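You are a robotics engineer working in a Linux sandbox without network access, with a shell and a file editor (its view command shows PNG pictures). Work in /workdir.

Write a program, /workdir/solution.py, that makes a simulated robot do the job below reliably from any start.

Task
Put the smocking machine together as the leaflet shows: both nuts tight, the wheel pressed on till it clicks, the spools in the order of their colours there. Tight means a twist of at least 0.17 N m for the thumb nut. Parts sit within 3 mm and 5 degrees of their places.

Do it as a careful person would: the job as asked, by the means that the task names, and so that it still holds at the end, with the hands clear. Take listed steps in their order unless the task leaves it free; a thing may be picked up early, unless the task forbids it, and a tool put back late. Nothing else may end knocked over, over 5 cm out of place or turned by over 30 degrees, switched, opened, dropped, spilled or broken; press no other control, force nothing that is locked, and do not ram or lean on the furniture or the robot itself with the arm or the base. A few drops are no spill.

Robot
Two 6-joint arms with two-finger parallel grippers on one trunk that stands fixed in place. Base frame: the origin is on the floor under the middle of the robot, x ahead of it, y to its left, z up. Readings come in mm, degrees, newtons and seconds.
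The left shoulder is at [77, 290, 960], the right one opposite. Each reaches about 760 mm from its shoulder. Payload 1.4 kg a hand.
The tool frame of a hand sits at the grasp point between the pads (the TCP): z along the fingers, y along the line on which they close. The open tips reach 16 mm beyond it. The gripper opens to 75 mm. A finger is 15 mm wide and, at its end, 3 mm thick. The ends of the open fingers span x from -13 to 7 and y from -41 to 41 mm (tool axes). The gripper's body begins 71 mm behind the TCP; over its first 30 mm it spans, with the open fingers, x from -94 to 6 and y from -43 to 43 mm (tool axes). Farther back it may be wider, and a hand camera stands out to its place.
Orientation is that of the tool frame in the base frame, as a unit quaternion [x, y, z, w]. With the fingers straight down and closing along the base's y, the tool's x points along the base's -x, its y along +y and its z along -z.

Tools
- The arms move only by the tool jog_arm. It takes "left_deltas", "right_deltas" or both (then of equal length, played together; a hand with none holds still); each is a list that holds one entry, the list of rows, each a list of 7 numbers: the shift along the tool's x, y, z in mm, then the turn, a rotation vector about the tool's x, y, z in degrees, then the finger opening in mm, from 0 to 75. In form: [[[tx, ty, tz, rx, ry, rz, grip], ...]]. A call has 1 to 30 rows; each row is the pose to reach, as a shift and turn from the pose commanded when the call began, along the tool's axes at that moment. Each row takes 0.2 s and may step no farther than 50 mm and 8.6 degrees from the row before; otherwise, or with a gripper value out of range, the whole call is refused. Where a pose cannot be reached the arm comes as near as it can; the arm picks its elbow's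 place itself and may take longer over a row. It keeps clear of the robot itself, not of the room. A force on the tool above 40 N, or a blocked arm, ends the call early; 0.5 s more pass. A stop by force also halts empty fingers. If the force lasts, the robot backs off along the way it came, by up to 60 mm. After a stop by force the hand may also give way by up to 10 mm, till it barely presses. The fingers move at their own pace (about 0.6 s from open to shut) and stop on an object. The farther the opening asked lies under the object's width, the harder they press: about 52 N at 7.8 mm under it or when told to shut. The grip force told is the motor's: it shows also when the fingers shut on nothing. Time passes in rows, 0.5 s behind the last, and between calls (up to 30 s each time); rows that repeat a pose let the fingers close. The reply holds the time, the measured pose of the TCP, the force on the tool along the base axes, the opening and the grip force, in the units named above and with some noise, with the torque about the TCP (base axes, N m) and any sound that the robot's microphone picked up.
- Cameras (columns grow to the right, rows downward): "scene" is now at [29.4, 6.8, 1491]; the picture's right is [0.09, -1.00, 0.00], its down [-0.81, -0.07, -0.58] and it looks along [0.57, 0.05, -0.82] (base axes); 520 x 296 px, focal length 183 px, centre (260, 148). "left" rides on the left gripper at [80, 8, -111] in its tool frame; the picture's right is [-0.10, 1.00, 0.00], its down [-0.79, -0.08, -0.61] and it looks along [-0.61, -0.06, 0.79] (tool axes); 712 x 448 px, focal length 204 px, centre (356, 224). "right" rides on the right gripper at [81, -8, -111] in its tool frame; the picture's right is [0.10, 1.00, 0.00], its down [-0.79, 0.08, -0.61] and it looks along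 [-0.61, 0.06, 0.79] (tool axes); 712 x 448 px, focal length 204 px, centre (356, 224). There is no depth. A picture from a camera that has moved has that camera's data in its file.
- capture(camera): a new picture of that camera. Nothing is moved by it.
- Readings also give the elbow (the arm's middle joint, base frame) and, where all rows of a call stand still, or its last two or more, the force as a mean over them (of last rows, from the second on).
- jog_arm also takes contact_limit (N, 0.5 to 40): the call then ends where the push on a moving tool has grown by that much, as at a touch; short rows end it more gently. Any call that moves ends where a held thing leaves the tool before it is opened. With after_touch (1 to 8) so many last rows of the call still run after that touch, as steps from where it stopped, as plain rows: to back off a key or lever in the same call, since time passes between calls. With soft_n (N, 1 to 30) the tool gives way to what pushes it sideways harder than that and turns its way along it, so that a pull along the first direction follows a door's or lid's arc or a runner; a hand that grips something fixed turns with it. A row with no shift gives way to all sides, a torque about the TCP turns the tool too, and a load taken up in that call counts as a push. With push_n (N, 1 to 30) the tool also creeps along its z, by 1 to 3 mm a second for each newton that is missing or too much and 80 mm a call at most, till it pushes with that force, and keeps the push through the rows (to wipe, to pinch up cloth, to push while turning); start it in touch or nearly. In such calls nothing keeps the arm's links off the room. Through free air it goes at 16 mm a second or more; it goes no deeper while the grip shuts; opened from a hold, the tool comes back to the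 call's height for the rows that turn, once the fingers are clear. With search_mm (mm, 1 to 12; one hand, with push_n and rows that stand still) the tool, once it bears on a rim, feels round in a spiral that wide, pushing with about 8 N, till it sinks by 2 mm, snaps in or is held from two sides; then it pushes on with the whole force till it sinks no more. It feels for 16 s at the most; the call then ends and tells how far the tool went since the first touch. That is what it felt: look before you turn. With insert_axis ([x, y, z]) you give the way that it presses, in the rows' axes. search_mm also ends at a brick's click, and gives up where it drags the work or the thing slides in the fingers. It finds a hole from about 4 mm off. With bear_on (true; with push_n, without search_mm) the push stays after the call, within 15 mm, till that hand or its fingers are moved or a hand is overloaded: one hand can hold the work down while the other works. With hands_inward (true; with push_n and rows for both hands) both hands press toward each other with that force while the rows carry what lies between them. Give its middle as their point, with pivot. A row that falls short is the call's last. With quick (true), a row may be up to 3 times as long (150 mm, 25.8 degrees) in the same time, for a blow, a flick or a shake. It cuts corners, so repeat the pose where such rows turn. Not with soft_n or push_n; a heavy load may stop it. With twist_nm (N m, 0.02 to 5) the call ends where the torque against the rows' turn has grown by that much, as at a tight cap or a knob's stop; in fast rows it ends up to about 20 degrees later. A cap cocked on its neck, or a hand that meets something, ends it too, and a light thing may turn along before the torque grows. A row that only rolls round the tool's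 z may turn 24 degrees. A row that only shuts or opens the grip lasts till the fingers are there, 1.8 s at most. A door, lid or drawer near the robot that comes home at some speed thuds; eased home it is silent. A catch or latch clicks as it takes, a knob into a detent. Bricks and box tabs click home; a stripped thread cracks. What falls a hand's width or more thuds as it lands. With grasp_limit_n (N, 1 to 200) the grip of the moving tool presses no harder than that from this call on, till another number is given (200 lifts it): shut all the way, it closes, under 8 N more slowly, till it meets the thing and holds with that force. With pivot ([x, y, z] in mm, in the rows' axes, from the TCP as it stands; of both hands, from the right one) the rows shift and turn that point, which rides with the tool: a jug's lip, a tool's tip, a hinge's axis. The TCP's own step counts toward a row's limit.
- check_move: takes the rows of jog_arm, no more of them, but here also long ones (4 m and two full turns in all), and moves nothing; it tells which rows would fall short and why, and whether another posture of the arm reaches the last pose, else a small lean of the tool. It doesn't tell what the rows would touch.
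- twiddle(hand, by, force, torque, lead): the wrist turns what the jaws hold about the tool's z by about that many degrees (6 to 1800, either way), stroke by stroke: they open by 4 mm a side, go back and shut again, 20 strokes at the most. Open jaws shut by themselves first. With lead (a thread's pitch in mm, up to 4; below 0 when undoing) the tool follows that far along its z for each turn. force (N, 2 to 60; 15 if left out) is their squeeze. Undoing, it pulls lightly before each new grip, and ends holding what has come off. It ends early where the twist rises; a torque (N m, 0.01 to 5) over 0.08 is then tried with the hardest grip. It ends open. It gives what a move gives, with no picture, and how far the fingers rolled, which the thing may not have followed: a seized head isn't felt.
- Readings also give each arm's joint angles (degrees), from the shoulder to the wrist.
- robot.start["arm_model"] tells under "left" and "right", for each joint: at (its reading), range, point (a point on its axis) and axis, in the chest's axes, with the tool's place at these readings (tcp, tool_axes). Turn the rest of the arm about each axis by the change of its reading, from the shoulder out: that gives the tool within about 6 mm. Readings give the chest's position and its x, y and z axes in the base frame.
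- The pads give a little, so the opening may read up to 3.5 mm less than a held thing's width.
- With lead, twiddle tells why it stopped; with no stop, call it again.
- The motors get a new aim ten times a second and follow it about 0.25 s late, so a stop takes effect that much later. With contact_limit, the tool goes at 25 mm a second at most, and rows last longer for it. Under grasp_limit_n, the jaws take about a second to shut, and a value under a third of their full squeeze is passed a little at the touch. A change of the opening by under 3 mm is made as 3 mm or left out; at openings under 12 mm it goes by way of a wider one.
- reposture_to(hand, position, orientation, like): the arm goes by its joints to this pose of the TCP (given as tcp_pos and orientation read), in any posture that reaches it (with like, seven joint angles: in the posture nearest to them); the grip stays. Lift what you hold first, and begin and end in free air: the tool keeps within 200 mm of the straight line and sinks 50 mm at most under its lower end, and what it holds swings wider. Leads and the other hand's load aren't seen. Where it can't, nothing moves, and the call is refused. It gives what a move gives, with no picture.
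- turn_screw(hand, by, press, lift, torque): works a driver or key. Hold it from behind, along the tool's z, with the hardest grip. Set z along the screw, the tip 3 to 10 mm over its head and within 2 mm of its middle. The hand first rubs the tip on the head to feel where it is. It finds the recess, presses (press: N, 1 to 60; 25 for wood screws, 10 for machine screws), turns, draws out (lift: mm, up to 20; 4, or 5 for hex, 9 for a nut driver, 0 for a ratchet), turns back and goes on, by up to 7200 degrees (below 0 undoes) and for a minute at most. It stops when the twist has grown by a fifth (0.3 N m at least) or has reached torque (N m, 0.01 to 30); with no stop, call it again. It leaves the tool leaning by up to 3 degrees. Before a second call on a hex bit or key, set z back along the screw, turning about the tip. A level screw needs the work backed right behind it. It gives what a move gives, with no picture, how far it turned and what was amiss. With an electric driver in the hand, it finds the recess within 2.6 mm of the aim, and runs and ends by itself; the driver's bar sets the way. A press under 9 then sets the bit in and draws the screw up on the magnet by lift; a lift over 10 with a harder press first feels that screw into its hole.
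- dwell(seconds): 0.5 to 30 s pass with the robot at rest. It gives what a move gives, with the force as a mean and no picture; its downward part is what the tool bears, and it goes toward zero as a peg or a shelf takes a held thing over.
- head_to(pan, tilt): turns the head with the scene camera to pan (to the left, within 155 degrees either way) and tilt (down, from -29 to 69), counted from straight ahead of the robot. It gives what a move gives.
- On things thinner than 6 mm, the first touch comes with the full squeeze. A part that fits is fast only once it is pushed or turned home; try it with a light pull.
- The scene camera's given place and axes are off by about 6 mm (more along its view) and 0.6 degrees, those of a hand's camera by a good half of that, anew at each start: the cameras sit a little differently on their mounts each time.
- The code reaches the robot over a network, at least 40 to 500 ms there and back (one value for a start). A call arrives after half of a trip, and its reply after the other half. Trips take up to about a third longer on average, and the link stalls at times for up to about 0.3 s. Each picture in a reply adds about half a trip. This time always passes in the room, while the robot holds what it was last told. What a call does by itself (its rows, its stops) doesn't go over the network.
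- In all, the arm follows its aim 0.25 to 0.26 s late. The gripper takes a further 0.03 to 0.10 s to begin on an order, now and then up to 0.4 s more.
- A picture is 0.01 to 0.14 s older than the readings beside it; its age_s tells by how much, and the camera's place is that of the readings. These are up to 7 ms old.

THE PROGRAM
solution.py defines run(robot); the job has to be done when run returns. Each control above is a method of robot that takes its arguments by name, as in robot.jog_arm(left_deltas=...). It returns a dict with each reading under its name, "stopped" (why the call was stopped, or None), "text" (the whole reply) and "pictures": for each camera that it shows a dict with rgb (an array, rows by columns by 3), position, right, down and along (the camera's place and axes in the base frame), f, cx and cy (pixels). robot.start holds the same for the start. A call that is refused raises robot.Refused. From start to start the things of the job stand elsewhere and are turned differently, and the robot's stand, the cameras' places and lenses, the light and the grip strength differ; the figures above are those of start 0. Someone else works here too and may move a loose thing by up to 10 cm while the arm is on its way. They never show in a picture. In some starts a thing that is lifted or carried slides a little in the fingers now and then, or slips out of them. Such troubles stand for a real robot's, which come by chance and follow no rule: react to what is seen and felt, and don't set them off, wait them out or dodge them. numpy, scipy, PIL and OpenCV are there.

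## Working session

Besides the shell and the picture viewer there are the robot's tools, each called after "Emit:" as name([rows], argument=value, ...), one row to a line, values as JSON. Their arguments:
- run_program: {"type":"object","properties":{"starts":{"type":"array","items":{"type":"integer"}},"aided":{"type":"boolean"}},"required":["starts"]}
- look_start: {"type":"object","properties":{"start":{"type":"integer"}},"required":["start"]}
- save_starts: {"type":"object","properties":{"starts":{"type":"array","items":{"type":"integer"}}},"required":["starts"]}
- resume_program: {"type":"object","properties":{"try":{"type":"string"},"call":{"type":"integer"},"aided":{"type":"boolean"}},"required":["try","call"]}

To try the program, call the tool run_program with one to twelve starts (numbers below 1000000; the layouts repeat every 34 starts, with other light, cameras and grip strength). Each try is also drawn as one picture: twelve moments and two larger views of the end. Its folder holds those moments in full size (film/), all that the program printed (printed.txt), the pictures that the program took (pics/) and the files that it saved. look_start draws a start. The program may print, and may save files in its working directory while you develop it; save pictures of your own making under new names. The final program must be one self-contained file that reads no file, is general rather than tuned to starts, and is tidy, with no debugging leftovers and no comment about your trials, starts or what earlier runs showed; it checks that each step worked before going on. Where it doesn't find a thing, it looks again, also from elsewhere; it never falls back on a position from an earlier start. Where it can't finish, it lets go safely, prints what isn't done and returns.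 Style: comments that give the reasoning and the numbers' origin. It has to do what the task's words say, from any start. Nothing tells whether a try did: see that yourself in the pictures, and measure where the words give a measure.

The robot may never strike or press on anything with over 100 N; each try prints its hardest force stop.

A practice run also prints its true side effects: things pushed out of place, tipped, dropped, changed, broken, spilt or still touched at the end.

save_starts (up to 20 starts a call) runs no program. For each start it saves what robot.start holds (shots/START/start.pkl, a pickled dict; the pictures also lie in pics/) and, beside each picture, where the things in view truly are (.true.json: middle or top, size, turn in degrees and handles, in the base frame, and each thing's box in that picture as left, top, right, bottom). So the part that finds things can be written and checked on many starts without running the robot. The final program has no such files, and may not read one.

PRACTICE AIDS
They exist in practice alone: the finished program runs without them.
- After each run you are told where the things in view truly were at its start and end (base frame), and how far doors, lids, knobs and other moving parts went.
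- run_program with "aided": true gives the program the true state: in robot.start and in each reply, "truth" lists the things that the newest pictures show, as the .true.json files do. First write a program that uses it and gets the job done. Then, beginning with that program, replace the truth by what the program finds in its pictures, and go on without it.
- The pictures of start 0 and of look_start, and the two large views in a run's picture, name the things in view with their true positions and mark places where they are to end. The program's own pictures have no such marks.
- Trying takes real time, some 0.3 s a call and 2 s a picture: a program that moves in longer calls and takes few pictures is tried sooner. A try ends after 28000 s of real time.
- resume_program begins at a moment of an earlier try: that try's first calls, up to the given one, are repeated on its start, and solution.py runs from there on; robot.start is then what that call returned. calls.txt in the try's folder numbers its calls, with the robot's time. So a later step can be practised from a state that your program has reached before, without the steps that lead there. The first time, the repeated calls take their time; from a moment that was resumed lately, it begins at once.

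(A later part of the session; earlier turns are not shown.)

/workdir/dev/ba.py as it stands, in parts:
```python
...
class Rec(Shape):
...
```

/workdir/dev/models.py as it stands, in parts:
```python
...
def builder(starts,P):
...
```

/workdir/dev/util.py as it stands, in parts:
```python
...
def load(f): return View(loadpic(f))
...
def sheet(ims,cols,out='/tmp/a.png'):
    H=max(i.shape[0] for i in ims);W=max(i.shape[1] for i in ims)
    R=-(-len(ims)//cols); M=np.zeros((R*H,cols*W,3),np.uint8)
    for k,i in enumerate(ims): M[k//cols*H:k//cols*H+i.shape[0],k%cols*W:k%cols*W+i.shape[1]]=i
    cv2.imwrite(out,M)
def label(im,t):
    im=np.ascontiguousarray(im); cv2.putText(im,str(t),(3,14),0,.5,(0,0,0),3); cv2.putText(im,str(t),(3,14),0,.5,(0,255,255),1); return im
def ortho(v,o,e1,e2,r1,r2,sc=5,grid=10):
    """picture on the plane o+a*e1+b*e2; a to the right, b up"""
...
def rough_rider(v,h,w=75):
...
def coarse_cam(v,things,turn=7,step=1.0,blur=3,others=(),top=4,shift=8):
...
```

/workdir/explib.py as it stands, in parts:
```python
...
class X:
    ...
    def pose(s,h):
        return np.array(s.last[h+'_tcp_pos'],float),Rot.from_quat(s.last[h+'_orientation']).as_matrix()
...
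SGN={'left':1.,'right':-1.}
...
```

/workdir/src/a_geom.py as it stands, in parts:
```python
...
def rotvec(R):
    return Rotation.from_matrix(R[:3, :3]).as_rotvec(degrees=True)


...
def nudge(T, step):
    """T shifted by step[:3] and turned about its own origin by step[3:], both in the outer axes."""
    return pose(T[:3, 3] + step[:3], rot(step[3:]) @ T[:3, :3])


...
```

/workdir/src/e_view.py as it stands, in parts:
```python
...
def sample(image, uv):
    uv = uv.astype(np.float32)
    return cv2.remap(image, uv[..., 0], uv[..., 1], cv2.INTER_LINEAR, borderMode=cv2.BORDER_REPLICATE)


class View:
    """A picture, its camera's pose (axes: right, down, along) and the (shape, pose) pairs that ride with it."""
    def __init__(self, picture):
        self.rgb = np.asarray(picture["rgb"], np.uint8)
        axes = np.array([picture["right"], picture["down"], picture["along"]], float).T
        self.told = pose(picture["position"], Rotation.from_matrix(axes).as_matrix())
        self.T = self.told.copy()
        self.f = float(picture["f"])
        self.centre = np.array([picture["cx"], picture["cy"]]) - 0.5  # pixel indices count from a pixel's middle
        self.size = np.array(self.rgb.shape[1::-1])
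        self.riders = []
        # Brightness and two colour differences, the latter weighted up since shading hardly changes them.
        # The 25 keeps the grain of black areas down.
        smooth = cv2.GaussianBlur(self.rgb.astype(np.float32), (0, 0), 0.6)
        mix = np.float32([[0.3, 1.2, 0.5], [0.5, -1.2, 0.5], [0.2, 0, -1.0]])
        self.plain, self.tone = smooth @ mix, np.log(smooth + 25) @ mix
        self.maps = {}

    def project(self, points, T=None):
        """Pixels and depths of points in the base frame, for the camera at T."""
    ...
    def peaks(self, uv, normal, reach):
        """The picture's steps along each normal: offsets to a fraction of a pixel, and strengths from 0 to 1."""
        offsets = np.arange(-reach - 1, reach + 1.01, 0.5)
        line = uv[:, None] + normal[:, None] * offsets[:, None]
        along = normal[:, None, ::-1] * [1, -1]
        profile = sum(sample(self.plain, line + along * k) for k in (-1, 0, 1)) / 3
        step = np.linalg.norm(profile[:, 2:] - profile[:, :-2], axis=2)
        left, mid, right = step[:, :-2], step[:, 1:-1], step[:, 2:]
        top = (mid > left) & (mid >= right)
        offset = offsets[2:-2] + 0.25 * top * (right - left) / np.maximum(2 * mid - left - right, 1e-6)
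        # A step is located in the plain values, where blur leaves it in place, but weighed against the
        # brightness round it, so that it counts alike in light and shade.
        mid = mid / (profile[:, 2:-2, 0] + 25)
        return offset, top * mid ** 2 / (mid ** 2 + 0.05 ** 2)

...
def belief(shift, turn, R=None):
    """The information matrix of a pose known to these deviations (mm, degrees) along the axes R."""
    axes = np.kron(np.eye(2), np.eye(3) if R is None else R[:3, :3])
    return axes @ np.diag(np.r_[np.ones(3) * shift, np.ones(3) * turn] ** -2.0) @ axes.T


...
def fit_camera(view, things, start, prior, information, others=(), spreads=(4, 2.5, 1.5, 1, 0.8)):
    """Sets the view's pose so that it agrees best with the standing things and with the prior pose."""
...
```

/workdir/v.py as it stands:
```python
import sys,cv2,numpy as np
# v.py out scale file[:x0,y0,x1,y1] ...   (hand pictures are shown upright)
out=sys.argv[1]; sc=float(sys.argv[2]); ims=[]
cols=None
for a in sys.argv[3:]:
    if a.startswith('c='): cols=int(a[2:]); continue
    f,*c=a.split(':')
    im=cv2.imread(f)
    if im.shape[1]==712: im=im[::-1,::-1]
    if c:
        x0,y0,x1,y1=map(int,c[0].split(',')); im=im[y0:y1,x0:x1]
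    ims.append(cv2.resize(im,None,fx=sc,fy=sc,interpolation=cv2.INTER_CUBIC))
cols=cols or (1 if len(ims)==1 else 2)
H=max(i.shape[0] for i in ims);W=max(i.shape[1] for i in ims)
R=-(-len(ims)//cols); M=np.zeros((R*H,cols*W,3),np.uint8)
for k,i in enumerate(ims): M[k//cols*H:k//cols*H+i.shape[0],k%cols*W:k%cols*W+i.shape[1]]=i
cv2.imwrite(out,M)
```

```bash
cd /workdir; export OMP_NUM_THREADS=1; R=runs/008_start41; cut -c1-200 $R/printed.txt | sed -n 12,32p; ls $R/pics | grep png | tr '\n' ' '; python - <<'EOF'
import pickle
L=pickle.load(open('/workdir/runs/008_start41/log.pkl','rb'))
for t,r in L:
    if t=='jog':
        k=[k for k in r if 'reach' in k]
        if k: print(r['text'])
EOF
```

```text
right cmd [ 330. -400.  950.] err [-1.2 -0.9  1.5] [-0.23  0.23 -0.23] F [-1.0, 0.2, 0.6] J [-17.8, 12.8, 0.0, 96.9, 70.5, 90.3, -17.6] pics []
right cmd [ 400. -300.  930.] err [-1.1  0.8 -0.9] [0.24 0.66 0.62] F [5.6, -0.4, 0.7] J [-0.1, 7.4, 0.0, 108.1, 45.2, 89.5, -0.6] pics []
right cmd [ 490. -120.  880.] err [-3.1 -1.6 -1.8] [-0.12  0.57 -0.49] F [-3.7, -1.2, 1.0] J [22.4, 28.2, 0.0, 94.8, 27.5, 88.9, -1.7] pics []
left cmd [400. 200. 900.] err [ 0.7  0.5 -0.3] [-0.34  0.   -0.46] F [-4.1, 1.0, -1.7] J [14.4, 29.5, 0.0, 85.7, 64.8, 89.6, 13.9] pics []
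left cmd [400.  10. 850.] err [1.4 0.2 1.3] [-0.92 -0.46 -1.03] F [-6.8, 5.0, -0.5] J [36.9, 52.0, 0.0, 58.7, 68.3, 89.6, 35.8] pics []
left cmd [400.  10. 850.] err [-0.7  0.9  1.6] [-0.46  0.   -0.46] F [1.9, -1.4, 1.0] J [36.9, 52.1, 0.0, 58.5, 69.1, 89.6, 36.5] pics []
left cmd [400.  10. 850.] err [-0.7 -0.4  2.3] [-0.59  0.04 29.43] F [-7.8, 6.7, -1.0] J [37.0, 52.3, 0.0, 58.1, 69.2, 89.6, 36.5] pics []
left cmd [400.  40. 850.] err [ -2.8 -28.6   0.7] [-0.19  0.39 58.51] F [2.3, -1.1, 0.3] J [37.1, 52.2, 0.0, 58.7, 69.1, 89.6, 35.6] pics []
left cmd [400.  40. 850.] err [ -2.7 -28.5   0.8] [-0.09  0.45 88.4 ] F [-0.6, 1.0, 0.3] J [37.1, 52.2, 0.0, 58.7, 69.1, 89.6, 35.5] pics []
left cmd [400.  40. 850.] err [ -1.  -29.3   2.1] [-0.36  0.36 88.4 ] F [1.5, -1.3, 1.4] J [37.1, 52.4, 0.0, 57.9, 69.5, 89.6, 35.4] pics []
left cmd [400.  10. 850.] err [19.8  5.1 -1.2] [ 0.45  0.61 53.51] F [-1.8, 1.8, -2.6] J [33.4, 42.0, 0.0, 77.1, 61.5, 89.7, 117.0] pics []
left cmd [400.  10. 850.] err [20.9  6.3 -1.3] [ 0.17  0.63 24.  ] F [3.3, -1.9, 0.9] J [33.2, 42.0, 0.0, 77.1, 61.5, 89.7, 117.2] pics []
left cmd [400.  10. 850.] err [19.8  6.  -2. ] [-0.29  1.05 24.74] F [4.7, -5.9, -0.7] J [44.8, 37.7, 0.0, 86.1, 42.9, 121.5, 65.9] pics []
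unreachable [400, 10, 850] 0 -20 -99
left cmd [330. 400. 950.] err [-132.1  -56.    -2.6] [ 0.23  0.   25.29] F [-1.1, -0.2, -2.3] J [-19.4, -18.2, 0.0, 127.2, 71.1, 90.1, 5.9] pics []
right cmd [ 430. -100.  860.] err [ 1.8 -1.4  0.8] [-0.23 -0.57  0.57] F [-3.1, -2.1, 0.8] J [25.7, 46.1, 0.0, 67.2, 66.3, 90.4, 25.2] pics []
right cmd [ 500. -100.  860.] err [-2.7  0.5 -4.3] [ 0.45  0.93 -0.35] F [6.8, 3.9, -0.8] J [26.8, 35.3, 0.0, 88.5, 29.7, 102.5, 24.4] pics []
right cmd [560. -60. 870.] err [-3.5 -1.3 -1.8] [ 0.04  0.93 -0.39] F [-6.6, -4.8, 1.6] J [28.4, 38.9, 0.0, 86.4, 12.1, 102.9, 13.8] pics []
right cmd [ 420. -200.  860.] err [ 1.   0.9 -2. ] [-0.23 -0.31 -0.67] F [2.5, 2.2, -1.5] J [17.2, 27.0, 0.0, 98.2, 47.0, 83.6, -41.7] pics []
right cmd [ 450. -230.  840.] err [ 0.6 -2.3  1. ] [-0.62 -0.39 -0.56] F [-7.5, 0.2, 0.4] J [7.9, 31.2, 0.0, 95.7, 49.6, 70.9, -81.0] pics []
right cmd [400. -30. 860.] err [1.  1.4 1.5] [ 0.69 -0.07  0.82] F [-6.7, -5.1, -0.5] J [33.2, 44.3, 0.0, 70.3, 64.9, 89.5, 62.4] pics []
000_left.png 000_right.png 000_scene.png 011_left.png 014_left.png 018_left.png 021_left.png 025_right.png 028_right.png 032_right.png 035_right.png 046_left.png 047_right.png 051_left.png 052_right.png 055_left.png 056_right.png 060_left.png 061_right.png 064_left.png 065_right.png 068_left.png 069_right.png 073_left.png 074_right.png 077_left.png 078_right.png 082_left.png 083_right.png 084_right.png 090_right.png 094_right.png 097_right.png 101_right.png 104_right.png 108_right.png 112_right.png 115_right.png 119_right.png 125_left.png 128_left.png 132_left.png 135_left.png 139_left.png 142_left.png 146_left.png 149_left.png clock: 40.6
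left_tcp_pos: [401.4, 10.2, 851.3]
left_orientation: [0.009, 1.0, -0.008, 0.004]
left_force: [-6.8, 5.0, -0.5]
left_moment: [-0.01, 0.01, -0.1]
left_gripper_width: 75.0
left_grip_force: 0.1
left_joint angles: [36.9, 52.0, 0.0, 58.7, 68.3, 89.6, 35.8]
left_elbow: [241.9, 162.9, 1122.0]
left hand out of reach, approached as far as the arm can: row 5 (row 5: the arm would meet the other arm; short by 4.0 mm and 0.0 degrees)
right_tcp_pos: [487.1, -121.5, 878.2]
right_orientation: [-0.205, 0.945, 0.056, 0.249]
right_force: [-3.4, -1.0, 1.0]
right_moment: [-0.02, 0.1, -0.04]
right_gripper_width: 75.0
right_grip_force: 0.1
right_joint angles: [22.4, 28.3, 0.0, 94.8, 27.5, 88.9, -1.7]
right_elbow: [193.9, -244.8, 1193.1]
left joints allow a turn about the tool's z of: [0.0, -80.0]
chest position: [-0.2, 0.0, 960.0]
chest axes: [[1.0, 0.0, 0.0], [0.0, 1.0, 0.0], [0.0, 0.0, 1.0]]
head pan, tilt: [9.0, 57.1]
clock: 45.9
left_tcp_pos: [399.3, 9.6, 852.3]
left_orientation: [0.005, 1.0, -0.005, 0.001]
left_force: [-7.8, 6.7, -1.0]
left_moment: [-0.06, 0.0, 0.04]
left_gripper_width: 74.5
left_grip_force: 0.1
left_joint angles: [37.0, 52.3, 0.0, 58.1, 69.2, 89.6, 36.5]
left_elbow: [243.0, 162.1, 1122.1]
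left hand out of reach, approached as far as the arm can: row 1 (row 1: the arm would meet the other arm; short by 0.0 mm and 7.0 degrees)
right_tcp_pos: [487.3, -121.4, 878.1]
right_orientation: [-0.205, 0.945, 0.056, 0.249]
right_force: [-2.2, -0.5, 0.3]
right_moment: [-0.04, 0.11, -0.05]
right_gripper_width: 75.0
right_grip_force: 0.0
right_joint angles: [22.4, 28.3, 0.0, 94.8, 27.5, 88.9, -1.7]
right_elbow: [194.0, -245.1, 1191.8]
left joints allow a turn about the tool's z of: [0.0, -80.0]
chest position: [-0.2, 0.0, 960.0]
chest axes: [[1.0, 0.0, 0.0], [0.0, 1.0, 0.0], [0.0, 0.0, 1.0]]
head pan, tilt: [9.0, 57.1]
clock: 47.8
left_tcp_pos: [397.2, 11.4, 850.7]
left_orientation: [0.013, 1.0, -0.003, -0.002]
left_force: [2.3, -1.1, 0.3]
left_moment: [-0.05, 0.07, 0.05]
left_gripper_width: 74.5
left_grip_force: 0.1
left_joint angles: [37.1, 52.2, 0.0, 58.7, 69.1, 89.6, 35.6]
left_elbow: [242.0, 161.9, 1122.2]
left hand out of reach, approached as far as the arm can: row 1 (row 1: the arm would meet the other arm; short by 7.0 mm and 7.0 degrees)
right_tcp_pos: [487.3, -121.3, 878.1]
right_orientation: [-0.205, 0.945, 0.056, 0.249]
right_force: [-1.5, -0.8, 0.9]
right_moment: [0.0, 0.05, -0.05]
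right_gripper_width: 75.0
right_grip_force: 0.0
right_joint angles: [22.4, 28.3, 0.0, 94.8, 27.5, 88.9, -1.7]
right_elbow: [194.0, -245.1, 1191.8]
left joints allow a turn about the tool's z of: [0.0, -80.0]
chest position: [-0.2, 0.0, 960.0]
chest axes: [[1.0, 0.0, 0.0], [0.0, 1.0, 0.0], [0.0, 0.0, 1.0]]
head pan, tilt: [9.0, 57.1]
clock: 49.8
left_tcp_pos: [397.3, 11.5, 850.8]
left_orientation: [0.014, 1.0, -0.003, -0.002]
left_force: [-0.6, 1.0, 0.3]
left_moment: [-0.03, 0.02, 0.05]
left_gripper_width: 74.5
left_grip_force: 0.0
left_joint angles: [37.1, 52.2, 0.0, 58.7, 69.1, 89.6, 35.5]
left_elbow: [242.0, 161.9, 1122.2]
left hand out of reach, approached as far as the arm can: row 1 (row 1: the arm would meet the other arm; short by 0.0 mm and 8.0 degrees)
right_tcp_pos: [487.3, -121.3, 878.1]
right_orientation: [-0.205, 0.945, 0.056, 0.249]
right_force: [-2.7, -0.7, 1.1]
right_moment: [0.0, 0.1, -0.04]
right_gripper_width: 75.0
right_grip_force: 0.1
right_joint angles: [22.4, 28.3, 0.0, 94.7, 27.5, 88.9, -1.7]
right_elbow: [194.0, -245.1, 1191.8]
left joints allow a turn about the tool's z of: [0.0, -80.0]
chest position: [-0.2, 0.0, 960.0]
chest axes: [[1.0, 0.0, 0.0], [0.0, 1.0, 0.0], [0.0, 0.0, 1.0]]
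head pan, tilt: [9.0, 57.1]
clock: 56.7
left_tcp_pos: [419.8, 15.1, 848.8]
left_orientation: [-0.666, 0.746, 0.005, -0.004]
left_force: [-1.8, 1.8, -2.6]
left_moment: [0.03, -0.02, -0.03]
left_gripper_width: 74.5
left_grip_force: 0.1
left_joint angles: [33.4, 42.0, 0.0, 77.1, 61.5, 89.7, 117.0]
left_elbow: [224.0, 192.0, 1156.1]
left hand out of reach, approached as far as the arm can: row 12 (row 12: joint 6 at its end (1 is at the shoulder); short by 3.0 mm and 10.0 degrees)
right_tcp_pos: [487.4, -121.3, 878.0]
right_orientation: [-0.205, 0.945, 0.056, 0.249]
right_force: [-0.7, -1.1, 0.9]
right_moment: [-0.04, 0.11, -0.09]
right_gripper_width: 75.0
right_grip_force: 0.0
right_joint angles: [22.5, 28.3, 0.0, 94.7, 27.5, 88.9, -1.7]
right_elbow: [194.1, -244.1, 1192.0]
left joints allow a turn about the tool's z of: [100.0, 0.0]
chest position: [-0.2, 0.0, 960.0]
chest axes: [[1.0, 0.0, 0.0], [0.0, 1.0, 0.0], [0.0, 0.0, 1.0]]
head pan, tilt: [9.0, 57.1]
clock: 58.7
left_tcp_pos: [420.9, 16.3, 848.7]
left_orientation: [-0.669, 0.743, 0.004, -0.004]
left_force: [3.3, -1.9, 0.9]
left_moment: [0.05, 0.03, -0.06]
left_gripper_width: 74.5
left_grip_force: 0.0
left_joint angles: [33.2, 42.0, 0.0, 77.1, 61.5, 89.7, 117.2]
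left_elbow: [224.8, 192.2, 1156.0]
left hand out of reach, approached as far as the arm can: row 1 (row 1: joint 6 at its end (1 is at the shoulder); short by 1.0 mm and 7.0 degrees)
right_tcp_pos: [487.4, -121.2, 877.9]
right_orientation: [-0.205, 0.945, 0.056, 0.249]
right_force: [-0.8, -1.1, 0.5]
right_moment: [-0.03, 0.06, -0.02]
right_gripper_width: 75.0
right_grip_force: 0.1
right_joint angles: [22.5, 28.3, 0.0, 94.7, 27.5, 88.9, -1.7]
right_elbow: [194.1, -244.1, 1192.0]
left joints allow a turn about the tool's z of: [110.0, 0.0]
chest position: [-0.2, 0.0, 960.0]
chest axes: [[1.0, 0.0, 0.0], [0.0, 1.0, 0.0], [0.0, 0.0, 1.0]]
head pan, tilt: [9.0, 57.1]
```

```bash
cd /workdir; export OMP_NUM_THREADS=1; R=runs/008_start41/pics; python v.py /tmp/a.png 2.2 $R/047_right.png:0,0,356,260 $R/052_right.png:0,0,356,260 $R/074_right.png:0,0,356,260 $R/083_right.png:0,0,356,260; python - <<'EOF'
import cv2,numpy as np
a=cv2.imread('/tmp/a.png'); cv2.imwrite('/tmp/a.png',(255*(a/255.)**.6).astype('u1'))
EOF
```

```text
(no output)
```

View /tmp/a.png

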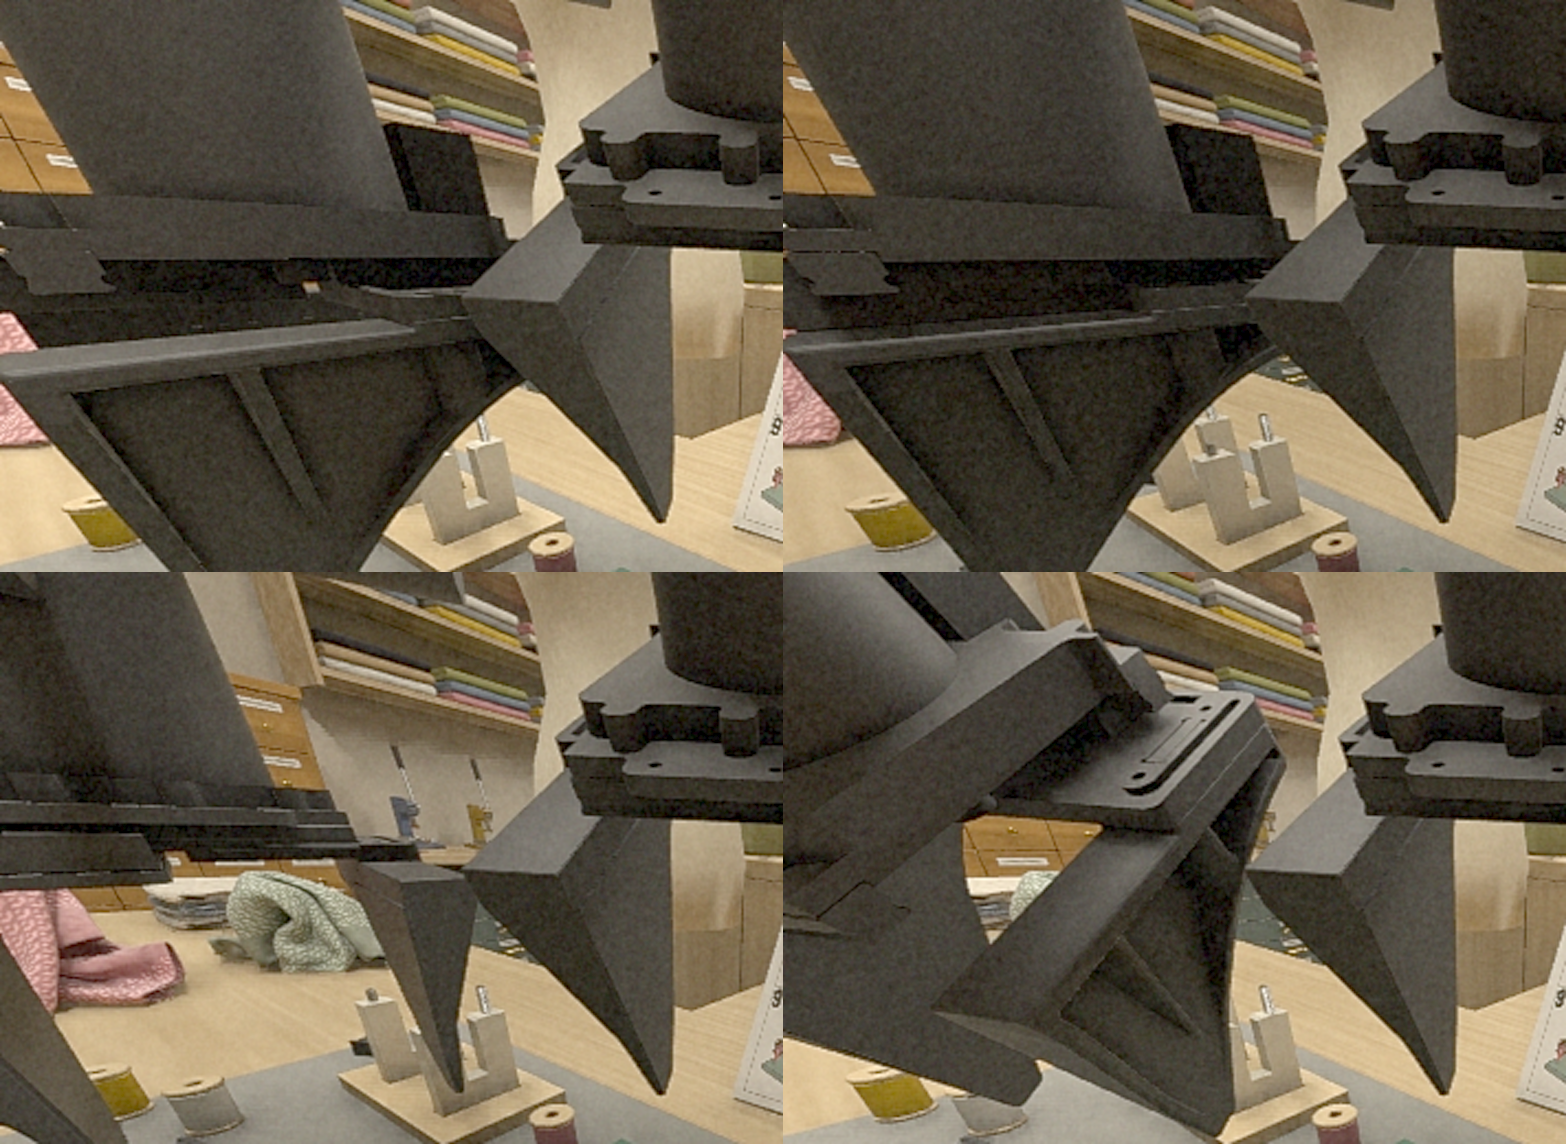

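```bash
cd /workdir; cat dev/t8.py; cat dev/t7.py; cat dev/ba.py; python - <<'EOF'
import sys; sys.path.insert(0,'dev')
from models import *
P,V5,V7=pickle.load(open('/tmp/P1.8.pkl','rb'))
print({k:round(v,2) for k,v in P.items() if k[0]!='_'})
EOF
```

```text
from models import *
g=float(sys.argv[1])
V5,V7=pickle.load(open('/tmp/V57.pkl','rb')); P.update(pickle.load(open('dev/P.pkl','rb')))
build,extra=builder([5,7],P)
vs=[v for k,v in V5.items() if int(k[:3]) in (11,15,19,23,27,30,34,42,45,49,77,81,89,92,96,100,107,110)]+[v for k,v in V7.items() if int(k[:3]) in (11,29,50,148,155,158,162,165,185,188,191,195,198,201,205)]
for v in list(V5.values())+list(V7.values()):
    v.plain=cv2.GaussianBlur((110*(v.rgb/110.)**g).astype('f4'),(0,0),.6)@np.float32([[0.3, 1.2, 0.5], [0.5, -1.2, 0.5], [0.2, 0, -1.0]])
free=[k for k in P if k not in ('bx','by','sh','pz') and not k.startswith('_')]
ba(vs,build,P,free+extra,spreads=(1.2,1,.8,.8),sig=1.0)
pickle.dump((P,V5,V7),open(f'/tmp/P{g}.pkl','wb'))
from models import *
V5,V7=pickle.load(open('/tmp/V57.pkl','rb'))
for k,v in V5.items(): print(k,'%.2f'%v.share,gap(v.T,v.told)[3:],end=' | ')
print()
build,extra=builder([5,7],P)
vs=[v for k,v in V5.items() if k not in ('103_left','085_left')]+[v for k,v in V7.items() if int(k[:3]) in (11,29,50,148,155,158,162,165,169,185,188,191,195,198,201,205)]
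free=[k for k in P if k not in ('bx','by','sh','th','pz') and not k.startswith('_')]
ba(vs,build,P,free+extra,spreads=(2,1.5,1.2,1,.8,.8),sig=1.0)
pickle.dump(P,open('dev/P.pkl','wb')); pickle.dump((V5,V7),open('/tmp/V57.pkl','wb'))
from util import *
import c_shape
class Rec(Shape):
    counts=None; i=0; fast=False
    def _n(s,n):
        if Rec.i<len(Rec.counts): n=Rec.counts[Rec.i]
        else: Rec.counts.append(n)
        Rec.i+=1; return n
    def line(self,a,b,radius=0.):
        a,b=np.asarray(a,float),np.asarray(b,float)
        count=self._n(max(2,int(round(norm(b-a)/self.pitch))))
        t=(np.arange(count)[:,None]+.5)/count
        self.rows=np.vstack([self.rows,np.hstack([a+t*(b-a),np.tile(np.r_[unit(b-a),norm(b-a)/count,radius],(count,1))])])
    def rim(self,centre,axis,radius):
        count=self._n(max(12,int(round(2*np.pi*radius/self.pitch))))
        self.rows=np.vstack([self.rows,np.hstack([*circle(np.asarray(centre),axis,radius,count),np.tile([2*np.pi*radius/count,0],(count,1))])])
def world_edges(v,things):
    out=[]
    for s,T in things:
        p,t,l=s.edges(apply(inv(T),v.T[:3,3])); out.append(np.c_[apply(T,p),t@T[:3,:3].T,l])
    return np.vstack(out)
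def ba(views,build,P,free,spreads=(3,2,1.5,1,1,.8),sig=3.,camprior=(10,5),verbose=True):
    """views: list of View with attribute key; build(P)->dict key->things"""
    P0=dict(P)
    for sp in spreads:
        Rec.counts=[];Rec.i=0; W0=build(P); Ws=[]
        for k in free:
            Q=dict(P);Q[k]+=.05;Rec.i=0;Ws.append(build(Q))
        n=len(free); H=np.eye(n)/sig**2; g=np.array([(P0[k]-P[k])/sig**2 for k in free]); keep=[]; tot=fd=0; res=[]
        for v in views:
            th=W0[v.key]; r=world_edges(v,th); uv,d=v.project(r[:,:3])
            px=np.linalg.norm(v.project(r[:,:3]+r[:,3:6]*r[:,6:])[0]-uv,axis=1)
            ok=(d>20)&v.inside(uv); idx=np.flatnonzero(ok); idx=idx[~v.hidden(r[idx,:3],th)]
            p,t,w=r[idx,:3],r[idx,3:6],px[idx].clip(0,4)
            uv,nr=v.normals(p,t); off,st=v.peaks(uv,nr,np.ceil(2.5*sp)); f=st*np.exp(-.5*(off/sp)**2); b=f.argmax(1); m=off[np.arange(len(b)),b]; f=f[np.arange(len(b)),b]
            sl=np.c_[v.f*nr,-(nr*(uv-v.centre)).sum(1)]/d[idx,None]@v.T[:3,:3].T
            Jc=-np.c_[sl,np.radians(np.cross(p-v.T[:3,3],sl))]
            Jp=np.array([((world_edges(v,W[v.key])[idx,:3]-p)*sl).sum(1)/.05 for W in Ws]).T.reshape(len(p),n)
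            ww=f*w/8/(.5*sp)**2; tot+=w.sum(); fd+=f@w; res.append(m[f>.5])
            I=belief(*camprior); A=Jc.T@(Jc*ww[:,None])+I; a=Jc.T@(ww*m)+I@gap(v.told,v.T); Bm=Jc.T@(Jp*ww[:,None]); Ai=np.linalg.inv(A)
            H+=Jp.T@(Jp*ww[:,None])-Bm.T@Ai@Bm; g+=Jp.T@(ww*m)-Bm.T@Ai@a; keep.append((Ai,a,Bm))
        dx=np.linalg.solve(H,g) if n else np.zeros(0)
        for k,d in zip(free,dx): P[k]+=d
        for v,(Ai,a,Bm) in zip(views,keep): v.T=nudge(v.T,Ai@(a-Bm@dx))
        if verbose: print(sp,'share %.3f rms %.3f'%(fd/tot,np.concatenate(res).std()))
    sd=np.sqrt(np.diag(np.linalg.inv(H))) if n else []
    if verbose: print('  '.join('%s=%.2f(%.2f)'%(k,P[k],s) for k,s in zip(free,sd)))
    return P
{'zb': np.float64(764.93), 'bx': 70.0, 'by': 100.0, 'sy': np.float64(84.96), 'sw': np.float64(6.39), 'sx': np.float64(24.93), 'sl': np.float64(25.55), 'px': np.float64(-47.14), 'pp': np.float64(40.03), 'pr': np.float64(2.37), 'pz': 787.0, 'mx0': np.float64(-185.24), 'mx1': np.float64(124.82), 'my': np.float64(395.15), 'zm': np.float64(749.25), 'rx0': np.float64(10.05), 'rx1': np.float64(90.01), 'ry0': np.float64(180.14), 'ry1': np.float64(319.95), 'rz': np.float64(760.82), 'cl': np.float64(24.75), 'cw': np.float64(5.88), 'ct': np.float64(817.8), 'cs': np.float64(6.41), 'cb': np.float64(778.8), 'stx': np.float64(16.48), 'str': np.float64(2.9), 'stz': np.float64(835.06), 'dwx': np.float64(-16.48), 'dwr': np.float64(2.65), 'dwz': np.float64(825.64), 'ky': np.float64(82.95), 'kw': np.float64(4.96), 'kx0': np.float64(-13.56), 'kx1': np.float64(83.48), 'kz': np.float64(767.02), 'fl': np.float64(72.9), 'fr': np.float64(12.65), 'jr': np.float64(5.92), 'jl': np.float64(93.94), 'er': np.float64(3.82), 'el': np.float64(112.31), 'rlz': np.float64(766.83), 'wx0': np.float64(-155.03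), 'wx1': np.float64(-95.31), 'wy0': np.float64(-340.0), 'wy1': np.float64(-300.13), 'wz': np.float64(758.88), 'wr': np.float64(21.94), 'ww': np.float64(6.89), 'wcz': np.float64(773.29), 'wcx': np.float64(-123.73), 'gr': np.float64(1.88), 'gz': np.float64(761.22), 'bl': np.float64(10.89), 'bw': np.float64(9.4), 'bi': np.float64(7.03), 'bc': np.float64(5.77), 'bh': np.float64(13.98), 'bct': np.float64(14.01), 'tl': np.float64(24.85), 'tw': np.float64(7.19), 'th': np.float64(8.66), 'hx': np.float64(16.53), 'hr': np.float64(3.47), 'sr': np.float64(11.76), 'sh': 30.0, 'sb': np.float64(3.48), 'sf': np.float64(0.57), 'sc': np.float64(11.12), 'nr': np.float64(12.33), 'nh': np.float64(13.38), 'nd': np.float64(8.53), 'nc': np.float64(4.18), 'nb': np.float64(3.48), 'jd': np.float64(98.95)}
```

```bash
cd /workdir; export OMP_NUM_THREADS=1; python - <<'EOF'
s=open('src/e_view.py').read()
s=s.replace('''        # Brightness and two colour differences, the latter weighted up since shading hardly changes them.
        # The 25 keeps the grain of black areas down.
        smooth = cv2.GaussianBlur(self.rgb.astype(np.float32), (0, 0), 0.6)
        mix = np.float32([[0.3, 1.2, 0.5], [0.5, -1.2, 0.5], [0.2, 0, -1.0]])
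        self.plain, self.tone = smooth @ mix, np.log(smooth + 25) @ mix
''','''        # Brightness and two colour differences, the latter weighted up since shading hardly changes them.
        # A lens blurs light, not grey values, so edges are located with the camera's gamma undone. The
        # logarithm makes contrasts count alike in light and shade; the 25 keeps the grain of black areas down.
        rgb = self.rgb.astype(np.float32)
        mix = np.float32([[0.3, 1.2, 0.5], [0.5, -1.2, 0.5], [0.2, 0, -1.0]])
        self.light = cv2.GaussianBlur(110 * (rgb / 110) ** 1.8, (0, 0), 0.6) @ mix
        self.tone = np.log(cv2.GaussianBlur(rgb, (0, 0), 0.6) + 25) @ mix
''').replace('sample(self.plain,','sample(self.light,').replace('''        # A step is located in the plain values, where blur leaves it in place, but weighed against the
        # brightness round it, so that it counts alike in light and shade.
        mid = mid / (profile[:, 2:-2, 0] + 25)
        return offset, top * mid ** 2 / (mid ** 2 + 0.05 ** 2)''','''        contrast = mid / (profile[:, 2:-2, 0] + 10)
        return offset, top * contrast ** 2 / (contrast ** 2 + 0.09 ** 2)''')
open('src/e_view.py','w').write(s)
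EOF
cat > dev/t12.py <<'EOF'
from models import *
from explib import ik,fk,SGN
P,V5,V7=pickle.load(open('/tmp/P1.8.pkl','rb'))
pickle.dump(P,open('dev/P.pkl','wb'))
D={}
for run,start in (('008_start41',41),('007_start7',7),('006_start5',5)):
    build,extra=builder([start%34],P); Rec.counts=[];Rec.i=0; W=build(P)[start%34]
    L=pickle.load(open(f'runs/{run}/log.pkl','rb')); last=None; prevq={}; sg={}; n=0; prev={}
    old=list((V5 if start==5 else V7 if start==7 else {}).values())
    for tag,r in L:
        if tag=='cmd': continue
        n+=1
        if tag in('jog','dwell'):
            last=r
            for h in ('left','right'):
                q=np.delete(r[h+'_joint angles'],2)
                if h in prevq: sg[h]=np.clip(sg.get(h,0)+(q-prevq[h])/0.3,-1,1)
                prevq[h]=q
        if tag=='cap':
            for h,pc in r['pictures'].items():
                if h=='scene': continue
                v=View(pc); w=last[h+'_gripper_width']; rough_rider(v,h,w)
                o=[o for o in old if np.allclose(o.told[:3,3],pc['position'])]
                if o: f=fit_camera(v,W,o[0].T,v.told,belief(10,5),spreads=(1.5,1,.8))
                else: f=coarse_cam(v,W)
                TT={k:pose(last[k+'_tcp_pos'],Rotation.from_quat(last[k+'_orientation']).as_matrix()) for k in ('left','right')}
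                print(run,n,h,'%.2f'%f.share,gap(v.T,v.told))
                D.setdefault((start,h),[]).append(dict(n=n,q=prevq[h],s=sg.get(h,np.zeros(6)),T=TT[h],TT=TT,told=v.told,cam=v.T,I=f.information,share=f.share,pic=pc,w=w,ww={k:last[k+'_gripper_width'] for k in TT}))
pickle.dump(D,open('/tmp/D.pkl','wb'))
EOF
python dev/t12.py | grep 008
```

```text
008_start41 9 left 0.80 [ 0.9   1.98 -6.26  2.48 -3.13 -3.45]
008_start41 12 left 0.81 [ 1.07  2.04 -6.16  2.43 -3.18 -3.41]
008_start41 15 left 0.81 [ 1.3   1.59 -6.13  2.51 -3.14 -3.55]
008_start41 18 left 0.81 [ 1.1   2.14 -6.3   2.42 -3.15 -3.41]
008_start41 21 right 0.82 [1.22 2.23 2.56 0.25 2.74 1.35]
008_start41 24 right 0.82 [1.7  2.9  2.58 0.25 2.74 1.49]
008_start41 27 right 0.83 [1.19 2.27 2.53 0.29 2.62 1.33]
008_start41 30 right 0.83 [1.28 2.33 2.54 0.31 2.64 1.38]
008_start41 39 left 0.56 [ -4.47  -3.57 -11.17  -1.1   -3.66  -3.87]
008_start41 40 right 0.67 [ 2.72 -4.76 -2.64 -3.14  2.12  0.62]
008_start41 43 left 0.58 [ -4.83  -3.88 -11.47  -1.03  -3.66  -3.98]
008_start41 44 right 0.70 [ 2.48 -4.64 -2.73 -3.14  2.09  0.61]
008_start41 47 left 0.57 [ -4.06  -3.25 -11.12  -1.11  -3.71  -3.71]
008_start41 48 right 0.65 [ 2.6  -4.56 -2.65 -3.15  2.11  0.62]
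008_start41 51 left 0.57 [ -3.77  -2.99 -11.32  -1.11  -3.55  -3.71]
008_start41 52 right 0.65 [ 2.57 -4.56 -2.72 -3.15  2.11  0.63]
008_start41 55 left 0.57 [ -3.71  -2.98 -11.3   -1.11  -3.54  -3.7 ]
008_start41 56 right 0.65 [ 2.6  -4.53 -2.77 -3.14  2.12  0.63]
008_start41 59 left 0.58 [ -3.94  -3.5  -11.34  -1.1   -3.67  -3.71]
008_start41 60 right 0.71 [ 2.35 -4.47 -2.75 -3.15  2.09  0.63]
008_start41 63 left 0.81 [-14.92  -3.5   -7.36  -0.16  -4.23  -3.99]
008_start41 64 right 0.74 [ 2.53 -4.45 -2.7  -3.17  2.13  0.64]
008_start41 67 left 0.81 [-14.67  -3.35  -7.25  -0.15  -4.21  -3.98]
008_start41 68 right 0.74 [ 2.48 -4.43 -2.74 -3.17  2.11  0.64]
008_start41 71 left 0.83 [-1.18 -2.82 -6.07  0.75 -2.75 -3.  ]
008_start41 72 right 0.71 [ 2.5  -4.56 -2.81 -3.13  2.11  0.67]
008_start41 73 right 0.71 [ 2.57 -4.54 -2.78 -3.14  2.13  0.67]
008_start41 78 right 0.80 [ 3.3  -3.24  0.24 -2.76  1.87  1.32]
008_start41 81 right 0.83 [ 1.9  -5.19 -4.83 -3.41  2.51  0.7 ]
008_start41 84 right 0.82 [ 3.57 -6.71 -6.63 -3.68  2.28  0.32]
008_start41 87 right 0.84 [ 5.85 -1.79  1.04 -2.42  2.    1.35]
008_start41 90 right 0.79 [ 8.27  0.64 -1.76 -1.71  2.05  1.31]
008_start41 93 right 0.83 [ 2.36 -1.44 -4.78 -3.03  1.63  1.34]
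008_start41 96 right 0.76 [ 3.5  -1.01 -1.68 -1.96  2.45  0.78]
008_start41 99 right 0.85 [-1.24  5.78  1.28  0.    3.1   1.39]
008_start41 102 right 0.82 [ 3.2   1.53  4.47 -0.39  2.44  1.62]
008_start41 107 left 0.47 [-0.57  1.45 -6.31 -1.77 -2.84 -3.95]
008_start41 110 left 0.85 [ 0.75 -4.9  -5.15  1.4  -3.56 -3.09]
008_start41 113 left 0.85 [-0.23 -0.   -7.51  1.38 -3.4  -3.32]
008_start41 116 left 0.87 [ -1.3  -12.58  -7.72   0.18  -4.2   -3.45]
008_start41 119 left 0.53 [ 3.18 -5.68 -6.19 -0.47 -3.67 -3.81]
008_start41 122 left 0.84 [-2.43 -0.71 -9.75  0.36 -3.59 -3.71]
008_start41 125 left 0.83 [ 0.98 -2.76 -9.24  0.77 -3.82 -3.6 ]
008_start41 128 left 0.82 [-6.62  0.92 -4.13  0.13 -3.14 -3.49]
```

```bash
cd /workdir; export OMP_NUM_THREADS=1; cat > dev/t13.py <<'EOF'
from t11 import *
run(['dq','cam','base'],1)
run(['dq','tool','base','back'],1)
for (s,h),d in D.items():
    CAM=np.mean([inv(e['T'])@e['told'] for e in d],0); print(s,h,CAM[:3,3], rotvec(CAM[:3,:3]), d[0]['pic']['f'])
from models import *
P=pickle.load(open('dev/P.pkl','rb'))
for (s,h),d in D.items():
    build,extra=builder([s%34],P); Rec.counts=[];Rec.i=0; W=build(P)[s%34]
    out=[]
    for k in (.98,.99,1,1.01,1.02):
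        t=0
        for e in [e for e in d if e['share']>.75][-6:]:
            v=View(e['pic']); rough_rider(v,h,e['w']); v.f*=k; t+=fit_camera(v,W,e['cam'],v.told,belief(10,5),spreads=(2,1.5,1,.6)).found
        out.append(round(t))
    print(s,h,out)
EOF
python dev/t13.py
```

```text
41 left {'dq': [0.31, 0.97, 0.22, -3.82, 1.0, -2.88], 'cam': [-2.08, 0.22, 8.33, 0.23, -0.3, 0.04], 'base': [-14.71, -1.82, 3.22, 0.52, -1.23, -0.31]}
41 right {'dq': [-0.04, 1.18, 0.97, 1.99, 0.73, -1.49], 'cam': [-1.49, -2.7, -2.05, 0.24, -0.11, 0.08], 'base': [12.14, 6.69, -1.58, -0.24, -1.51, -0.04]}
7 left {'dq': [0.28, 0.54, 0.14, -3.36, 0.99, -2.57], 'cam': [-0.85, -1.75, -7.1, -0.23, -0.3, -0.14], 'base': [-14.71, -3.38, 0.48, 0.49, -1.06, -0.28]}
7 right {'dq': [-0.03, 1.04, -0.03, 3.08, 0.64, -1.18], 'cam': [-0.56, 2.97, 2.73, 0.39, 0.39, 0.34], 'base': [12.78, 4.25, -6.78, -0.29, -1.46, -0.03]}
5 left {'dq': [-0.2, 0.06, 0.08, -3.79, -0.69, -6.08], 'cam': [-1.81, 2.33, 7.67, 0.01, -0.17, 0.14], 'base': [-17.22, -5.48, 1.17, -0.04, 0.0, 0.2]}
5 right {'dq': [-0.07, 1.23, 0.7, -1.93, -0.96, -2.39], 'cam': [-0.16, 3.46, 2.63, 0.07, -0.11, -0.11], 'base': [-4.31, -1.68, 3.04, -0.16, -1.46, -0.07]}
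['dq', 'cam', 'base'] ['0.55/0.12', '0.43/0.13', '0.39/0.08', '0.53/0.12', '0.43/0.14', '0.43/0.12']
41 left {'dq': [0.3, 0.95, 0.28, -3.78, 1.05, -1.5], 'tool': [-4.9, -2.69, 6.52, 0.25, 0.19, 1.63], 'base': [-14.47, -1.92, 2.61, 0.44, -1.26, -0.3], 'back': [-0.09, -0.05, 0.01, -0.04, -0.1, -0.04]}
41 right {'dq': [0.01, 1.32, 0.66, 2.17, 0.69, -0.72], 'tool': [4.16, -2.23, 1.57, 0.1, 0.23, -0.62], 'base': [12.0, 5.65, -1.17, -0.23, -1.59, 0.01], 'back': [-0.1, -0.02, -0.04, -0.12, -0.0, -0.07]}
7 left {'dq': [0.3, 0.66, 0.11, -3.34, 0.96, -1.32], 'tool': [5.13, 0.28, -5.98, 0.29, -0.29, 1.3], 'base': [-14.5, -3.27, -0.36, 0.45, -1.11, -0.3], 'back': [-0.02, -0.04, -0.06, -0.07, -0.09, -0.04]}
7 right {'dq': [-0.04, 1.21, -0.37, 3.29, 0.66, -0.59], 'tool': [-3.06, 0.16, 0.95, -0.41, 0.36, -0.6], 'base': [12.1, 4.24, -6.91, -0.26, -1.42, -0.04], 'back': [-0.14, -0.04, 0.02, 0.02, -0.09, -0.07]}
5 left {'dq': [-0.24, 0.38, -0.03, -3.75, -0.71, -3.18], 'tool': [-6.22, -1.04, 6.35, 0.02, -0.07, 3.23], 'base': [-17.59, -5.76, 3.2, -0.03, -0.17, 0.24], 'back': [-0.03, -0.05, -0.02, -0.04, -0.18, -0.08]}
5 right {'dq': [-0.08, 1.26, 0.61, -1.84, -0.96, -1.24], 'tool': [-4.45, -0.87, -0.16, 0.16, 0.02, -1.2], 'base': [-4.6, -1.51, 2.53, -0.18, -1.48, -0.08], 'back': [-0.02, -0.08, -0.04, -0.05, -0.05, -0.03]}
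['dq', 'tool', 'base', 'back'] ['0.43/0.09', '0.35/0.11', '0.34/0.08', '0.36/0.11', '0.35/0.10', '0.41/0.10']
41 left [  81.5     8.28 -109.52] [-28.38 -31.32  91.73] 203.8
41 right [  80.91   -9.38 -111.08] [-30.48 -27.63  81.07] 203.8
7 left [  81.03    8.73 -109.65] [-28.45 -31.35  91.75] 203.8
7 right [  81.86   -7.64 -111.08] [-30.59 -27.7   81.11] 203.8
5 left [  79.84    8.25 -109.4 ] [-28.61 -31.38  91.75] 203.8
5 right [  80.01   -6.48 -110.55] [-30.65 -27.8   81.03] 203.8
41 left [18599, 19895, 20334, 19633, 18388]
41 right [17109, 17988, 18456, 18065, 17009]
7 left [18412, 20197, 21272, 20061, 18287]
7 right [15156, 16574, 17099, 16635, 15290]
5 left [17359, 18480, 19008, 18394, 17353]
5 right [14617, 15394, 15669, 15414, 14655]
```

```bash
cd /workdir; export OMP_NUM_THREADS=1; cat > dev/t14.py <<'EOF'
from util import *
D=pickle.load(open('/tmp/D.pkl','rb'))
C={(41,'left'):[-2.08, 0.22, 8.33, 0.23, -0.3, 0.04],(41,'right'):[-1.49, -2.7, -2.05, 0.24, -0.11, 0.08],(7,'left'):[-0.85, -1.75, -7.1, -0.23, -0.3, -0.14],(7,'right'):[-0.56, 2.97, 2.73, 0.39, 0.39, 0.34],(5,'left'):[-1.81, 2.33, 7.67, 0.01, -0.17, 0.14],(5,'right'):[-0.16, 3.46, 2.63, 0.07, -0.11, -0.11]}
M={}
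for k,d in D.items():
    CAM=np.mean([inv(e['T'])@e['told'] for e in d],0); CAM[:3,:3]=Rotation.from_matrix(CAM[:3,:3]).as_matrix()
    M[k]=CAM@nudge(np.eye(4),np.array(C[k]))
L={e['n']:e for e in D[41,'left']}; R={e['n']:e for e in D[41,'right']}
def side(n):
    v=View(R[n+1]['pic']); v.T=inv(L[n]['cam']@inv(M[41,'left']))@R[n+1]['cam']; v.w=L[n]['w']; return v
if __name__=='__main__':
  ims=[]
  for n in (39,43,71):
    v=side(n); print(v.T[:3,3],v.w); v.rgb=(255*(v.rgb/255.)**.6).astype('u1')
    k=np.sign(v.T[1,3])
    for yy in (k*v.w/2,-k*v.w/2):
        ims.append(label(ortho(v,(0,yy,0),X,-Z,(-100,25),(-25,90),4.2),'%d y=%.0f'%(n,yy)))
  sheet(ims,3)
EOF
python dev/t14.py
```

```text
[  -2.9  -192.19  -75.59] 75.0
[  -3.28 -192.04  -76.12] 20.1
[  35.57 -167.91 -126.29] 74.5
```

View /tmp/a.png

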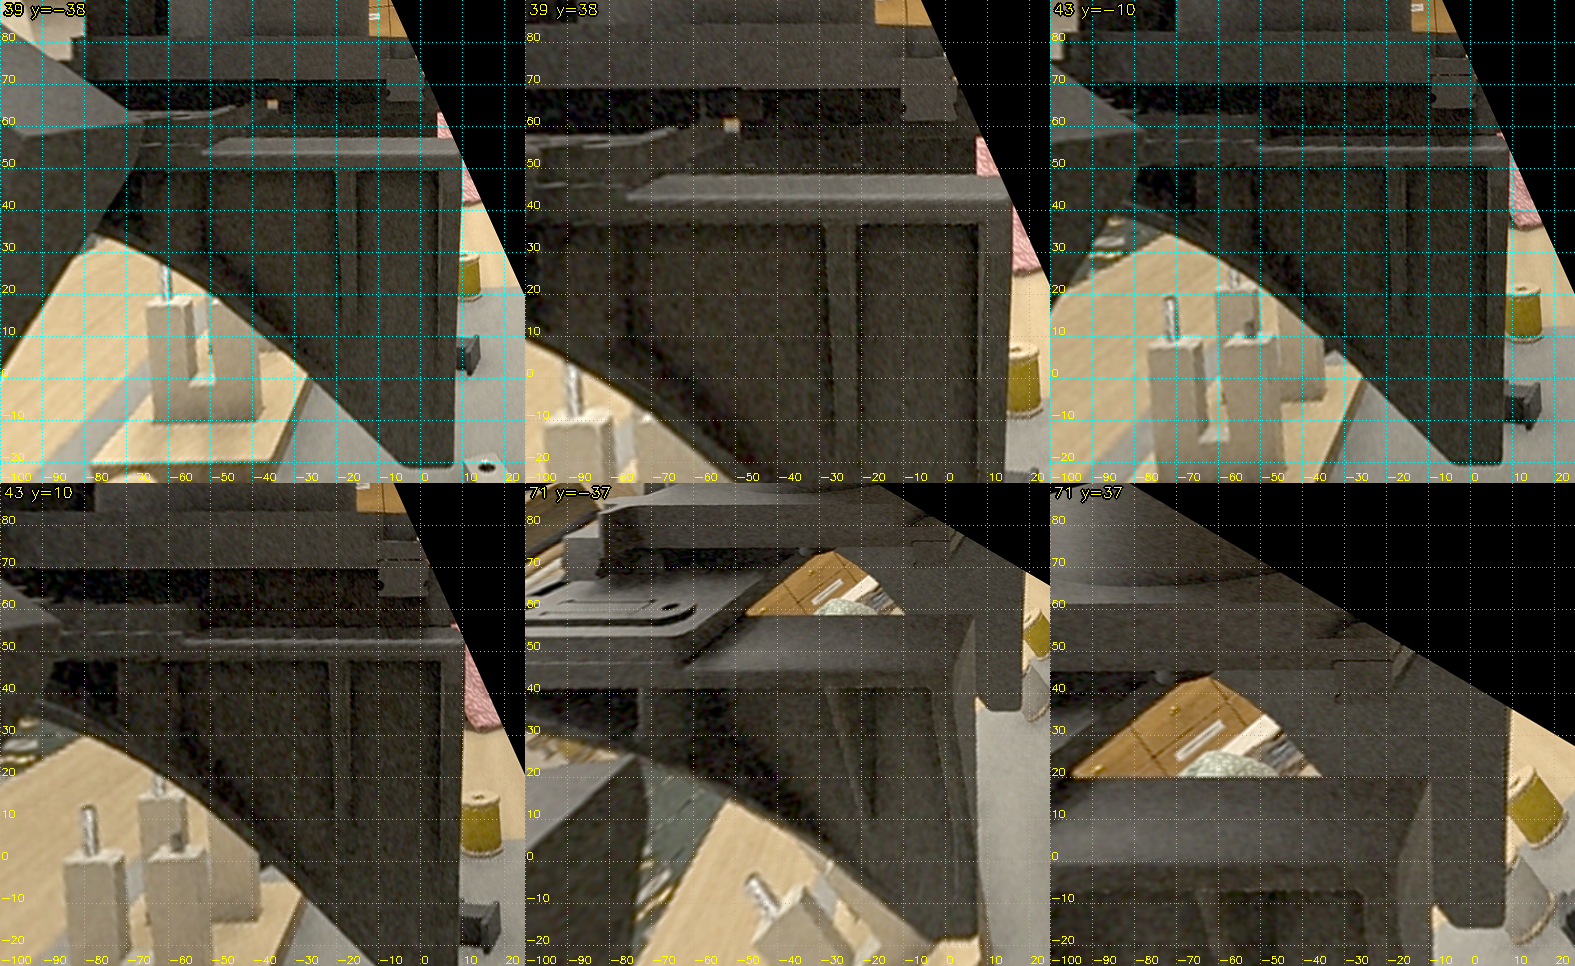

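```bash
cd /workdir; export OMP_NUM_THREADS=1; cat > dev/t15.py <<'EOF'
from t14 import *
ims=[]
for k,i in (((41,'right'),0),((41,'right'),3),((7,'right'),2),((41,'left'),1)):
    e=D[k][i]; v=View(e['pic']); v.T=M[k]; v.rgb=(255*(v.rgb/255.)**.5).astype('u1'); print(e['w'])
    ims.append(label(ortho(v,(7.3,0,0),-Y,-Z,(-70,70),(-22,75),5.5),'%s %.1f'%(k,e['w'])))
sheet(ims,2)
ims=[]
for k,i in (((41,'right'),0),((7,'right'),0),((41,'left'),0)):
    e=D[k][i]; v=View(e['pic']); v.T=M[k]; v.rgb=(255*(v.rgb/255.)**.5).astype('u1')
    s=1 if k[1]=='right' else -1
    ims.append(label(ortho(v,(0,s*e['w']/2,0),X,-Z,(-100,25),(-25,90),4.2),'%s %.1f'%(k,e['w'])))
v=side(63); v.rgb=(255*(v.rgb/255.)**.5).astype('u1'); print(v.T[:3,3])
ims.append(ortho(v,(7.3,0,0),-Y,-Z,(-65,65),(-22,90),4.2))
sheet(ims,2,'/tmp/b.png')
EOF
python dev/t15.py
```

```text
75.0
0.0
37.8
49.9
[195.62  -4.86 -85.02]
```

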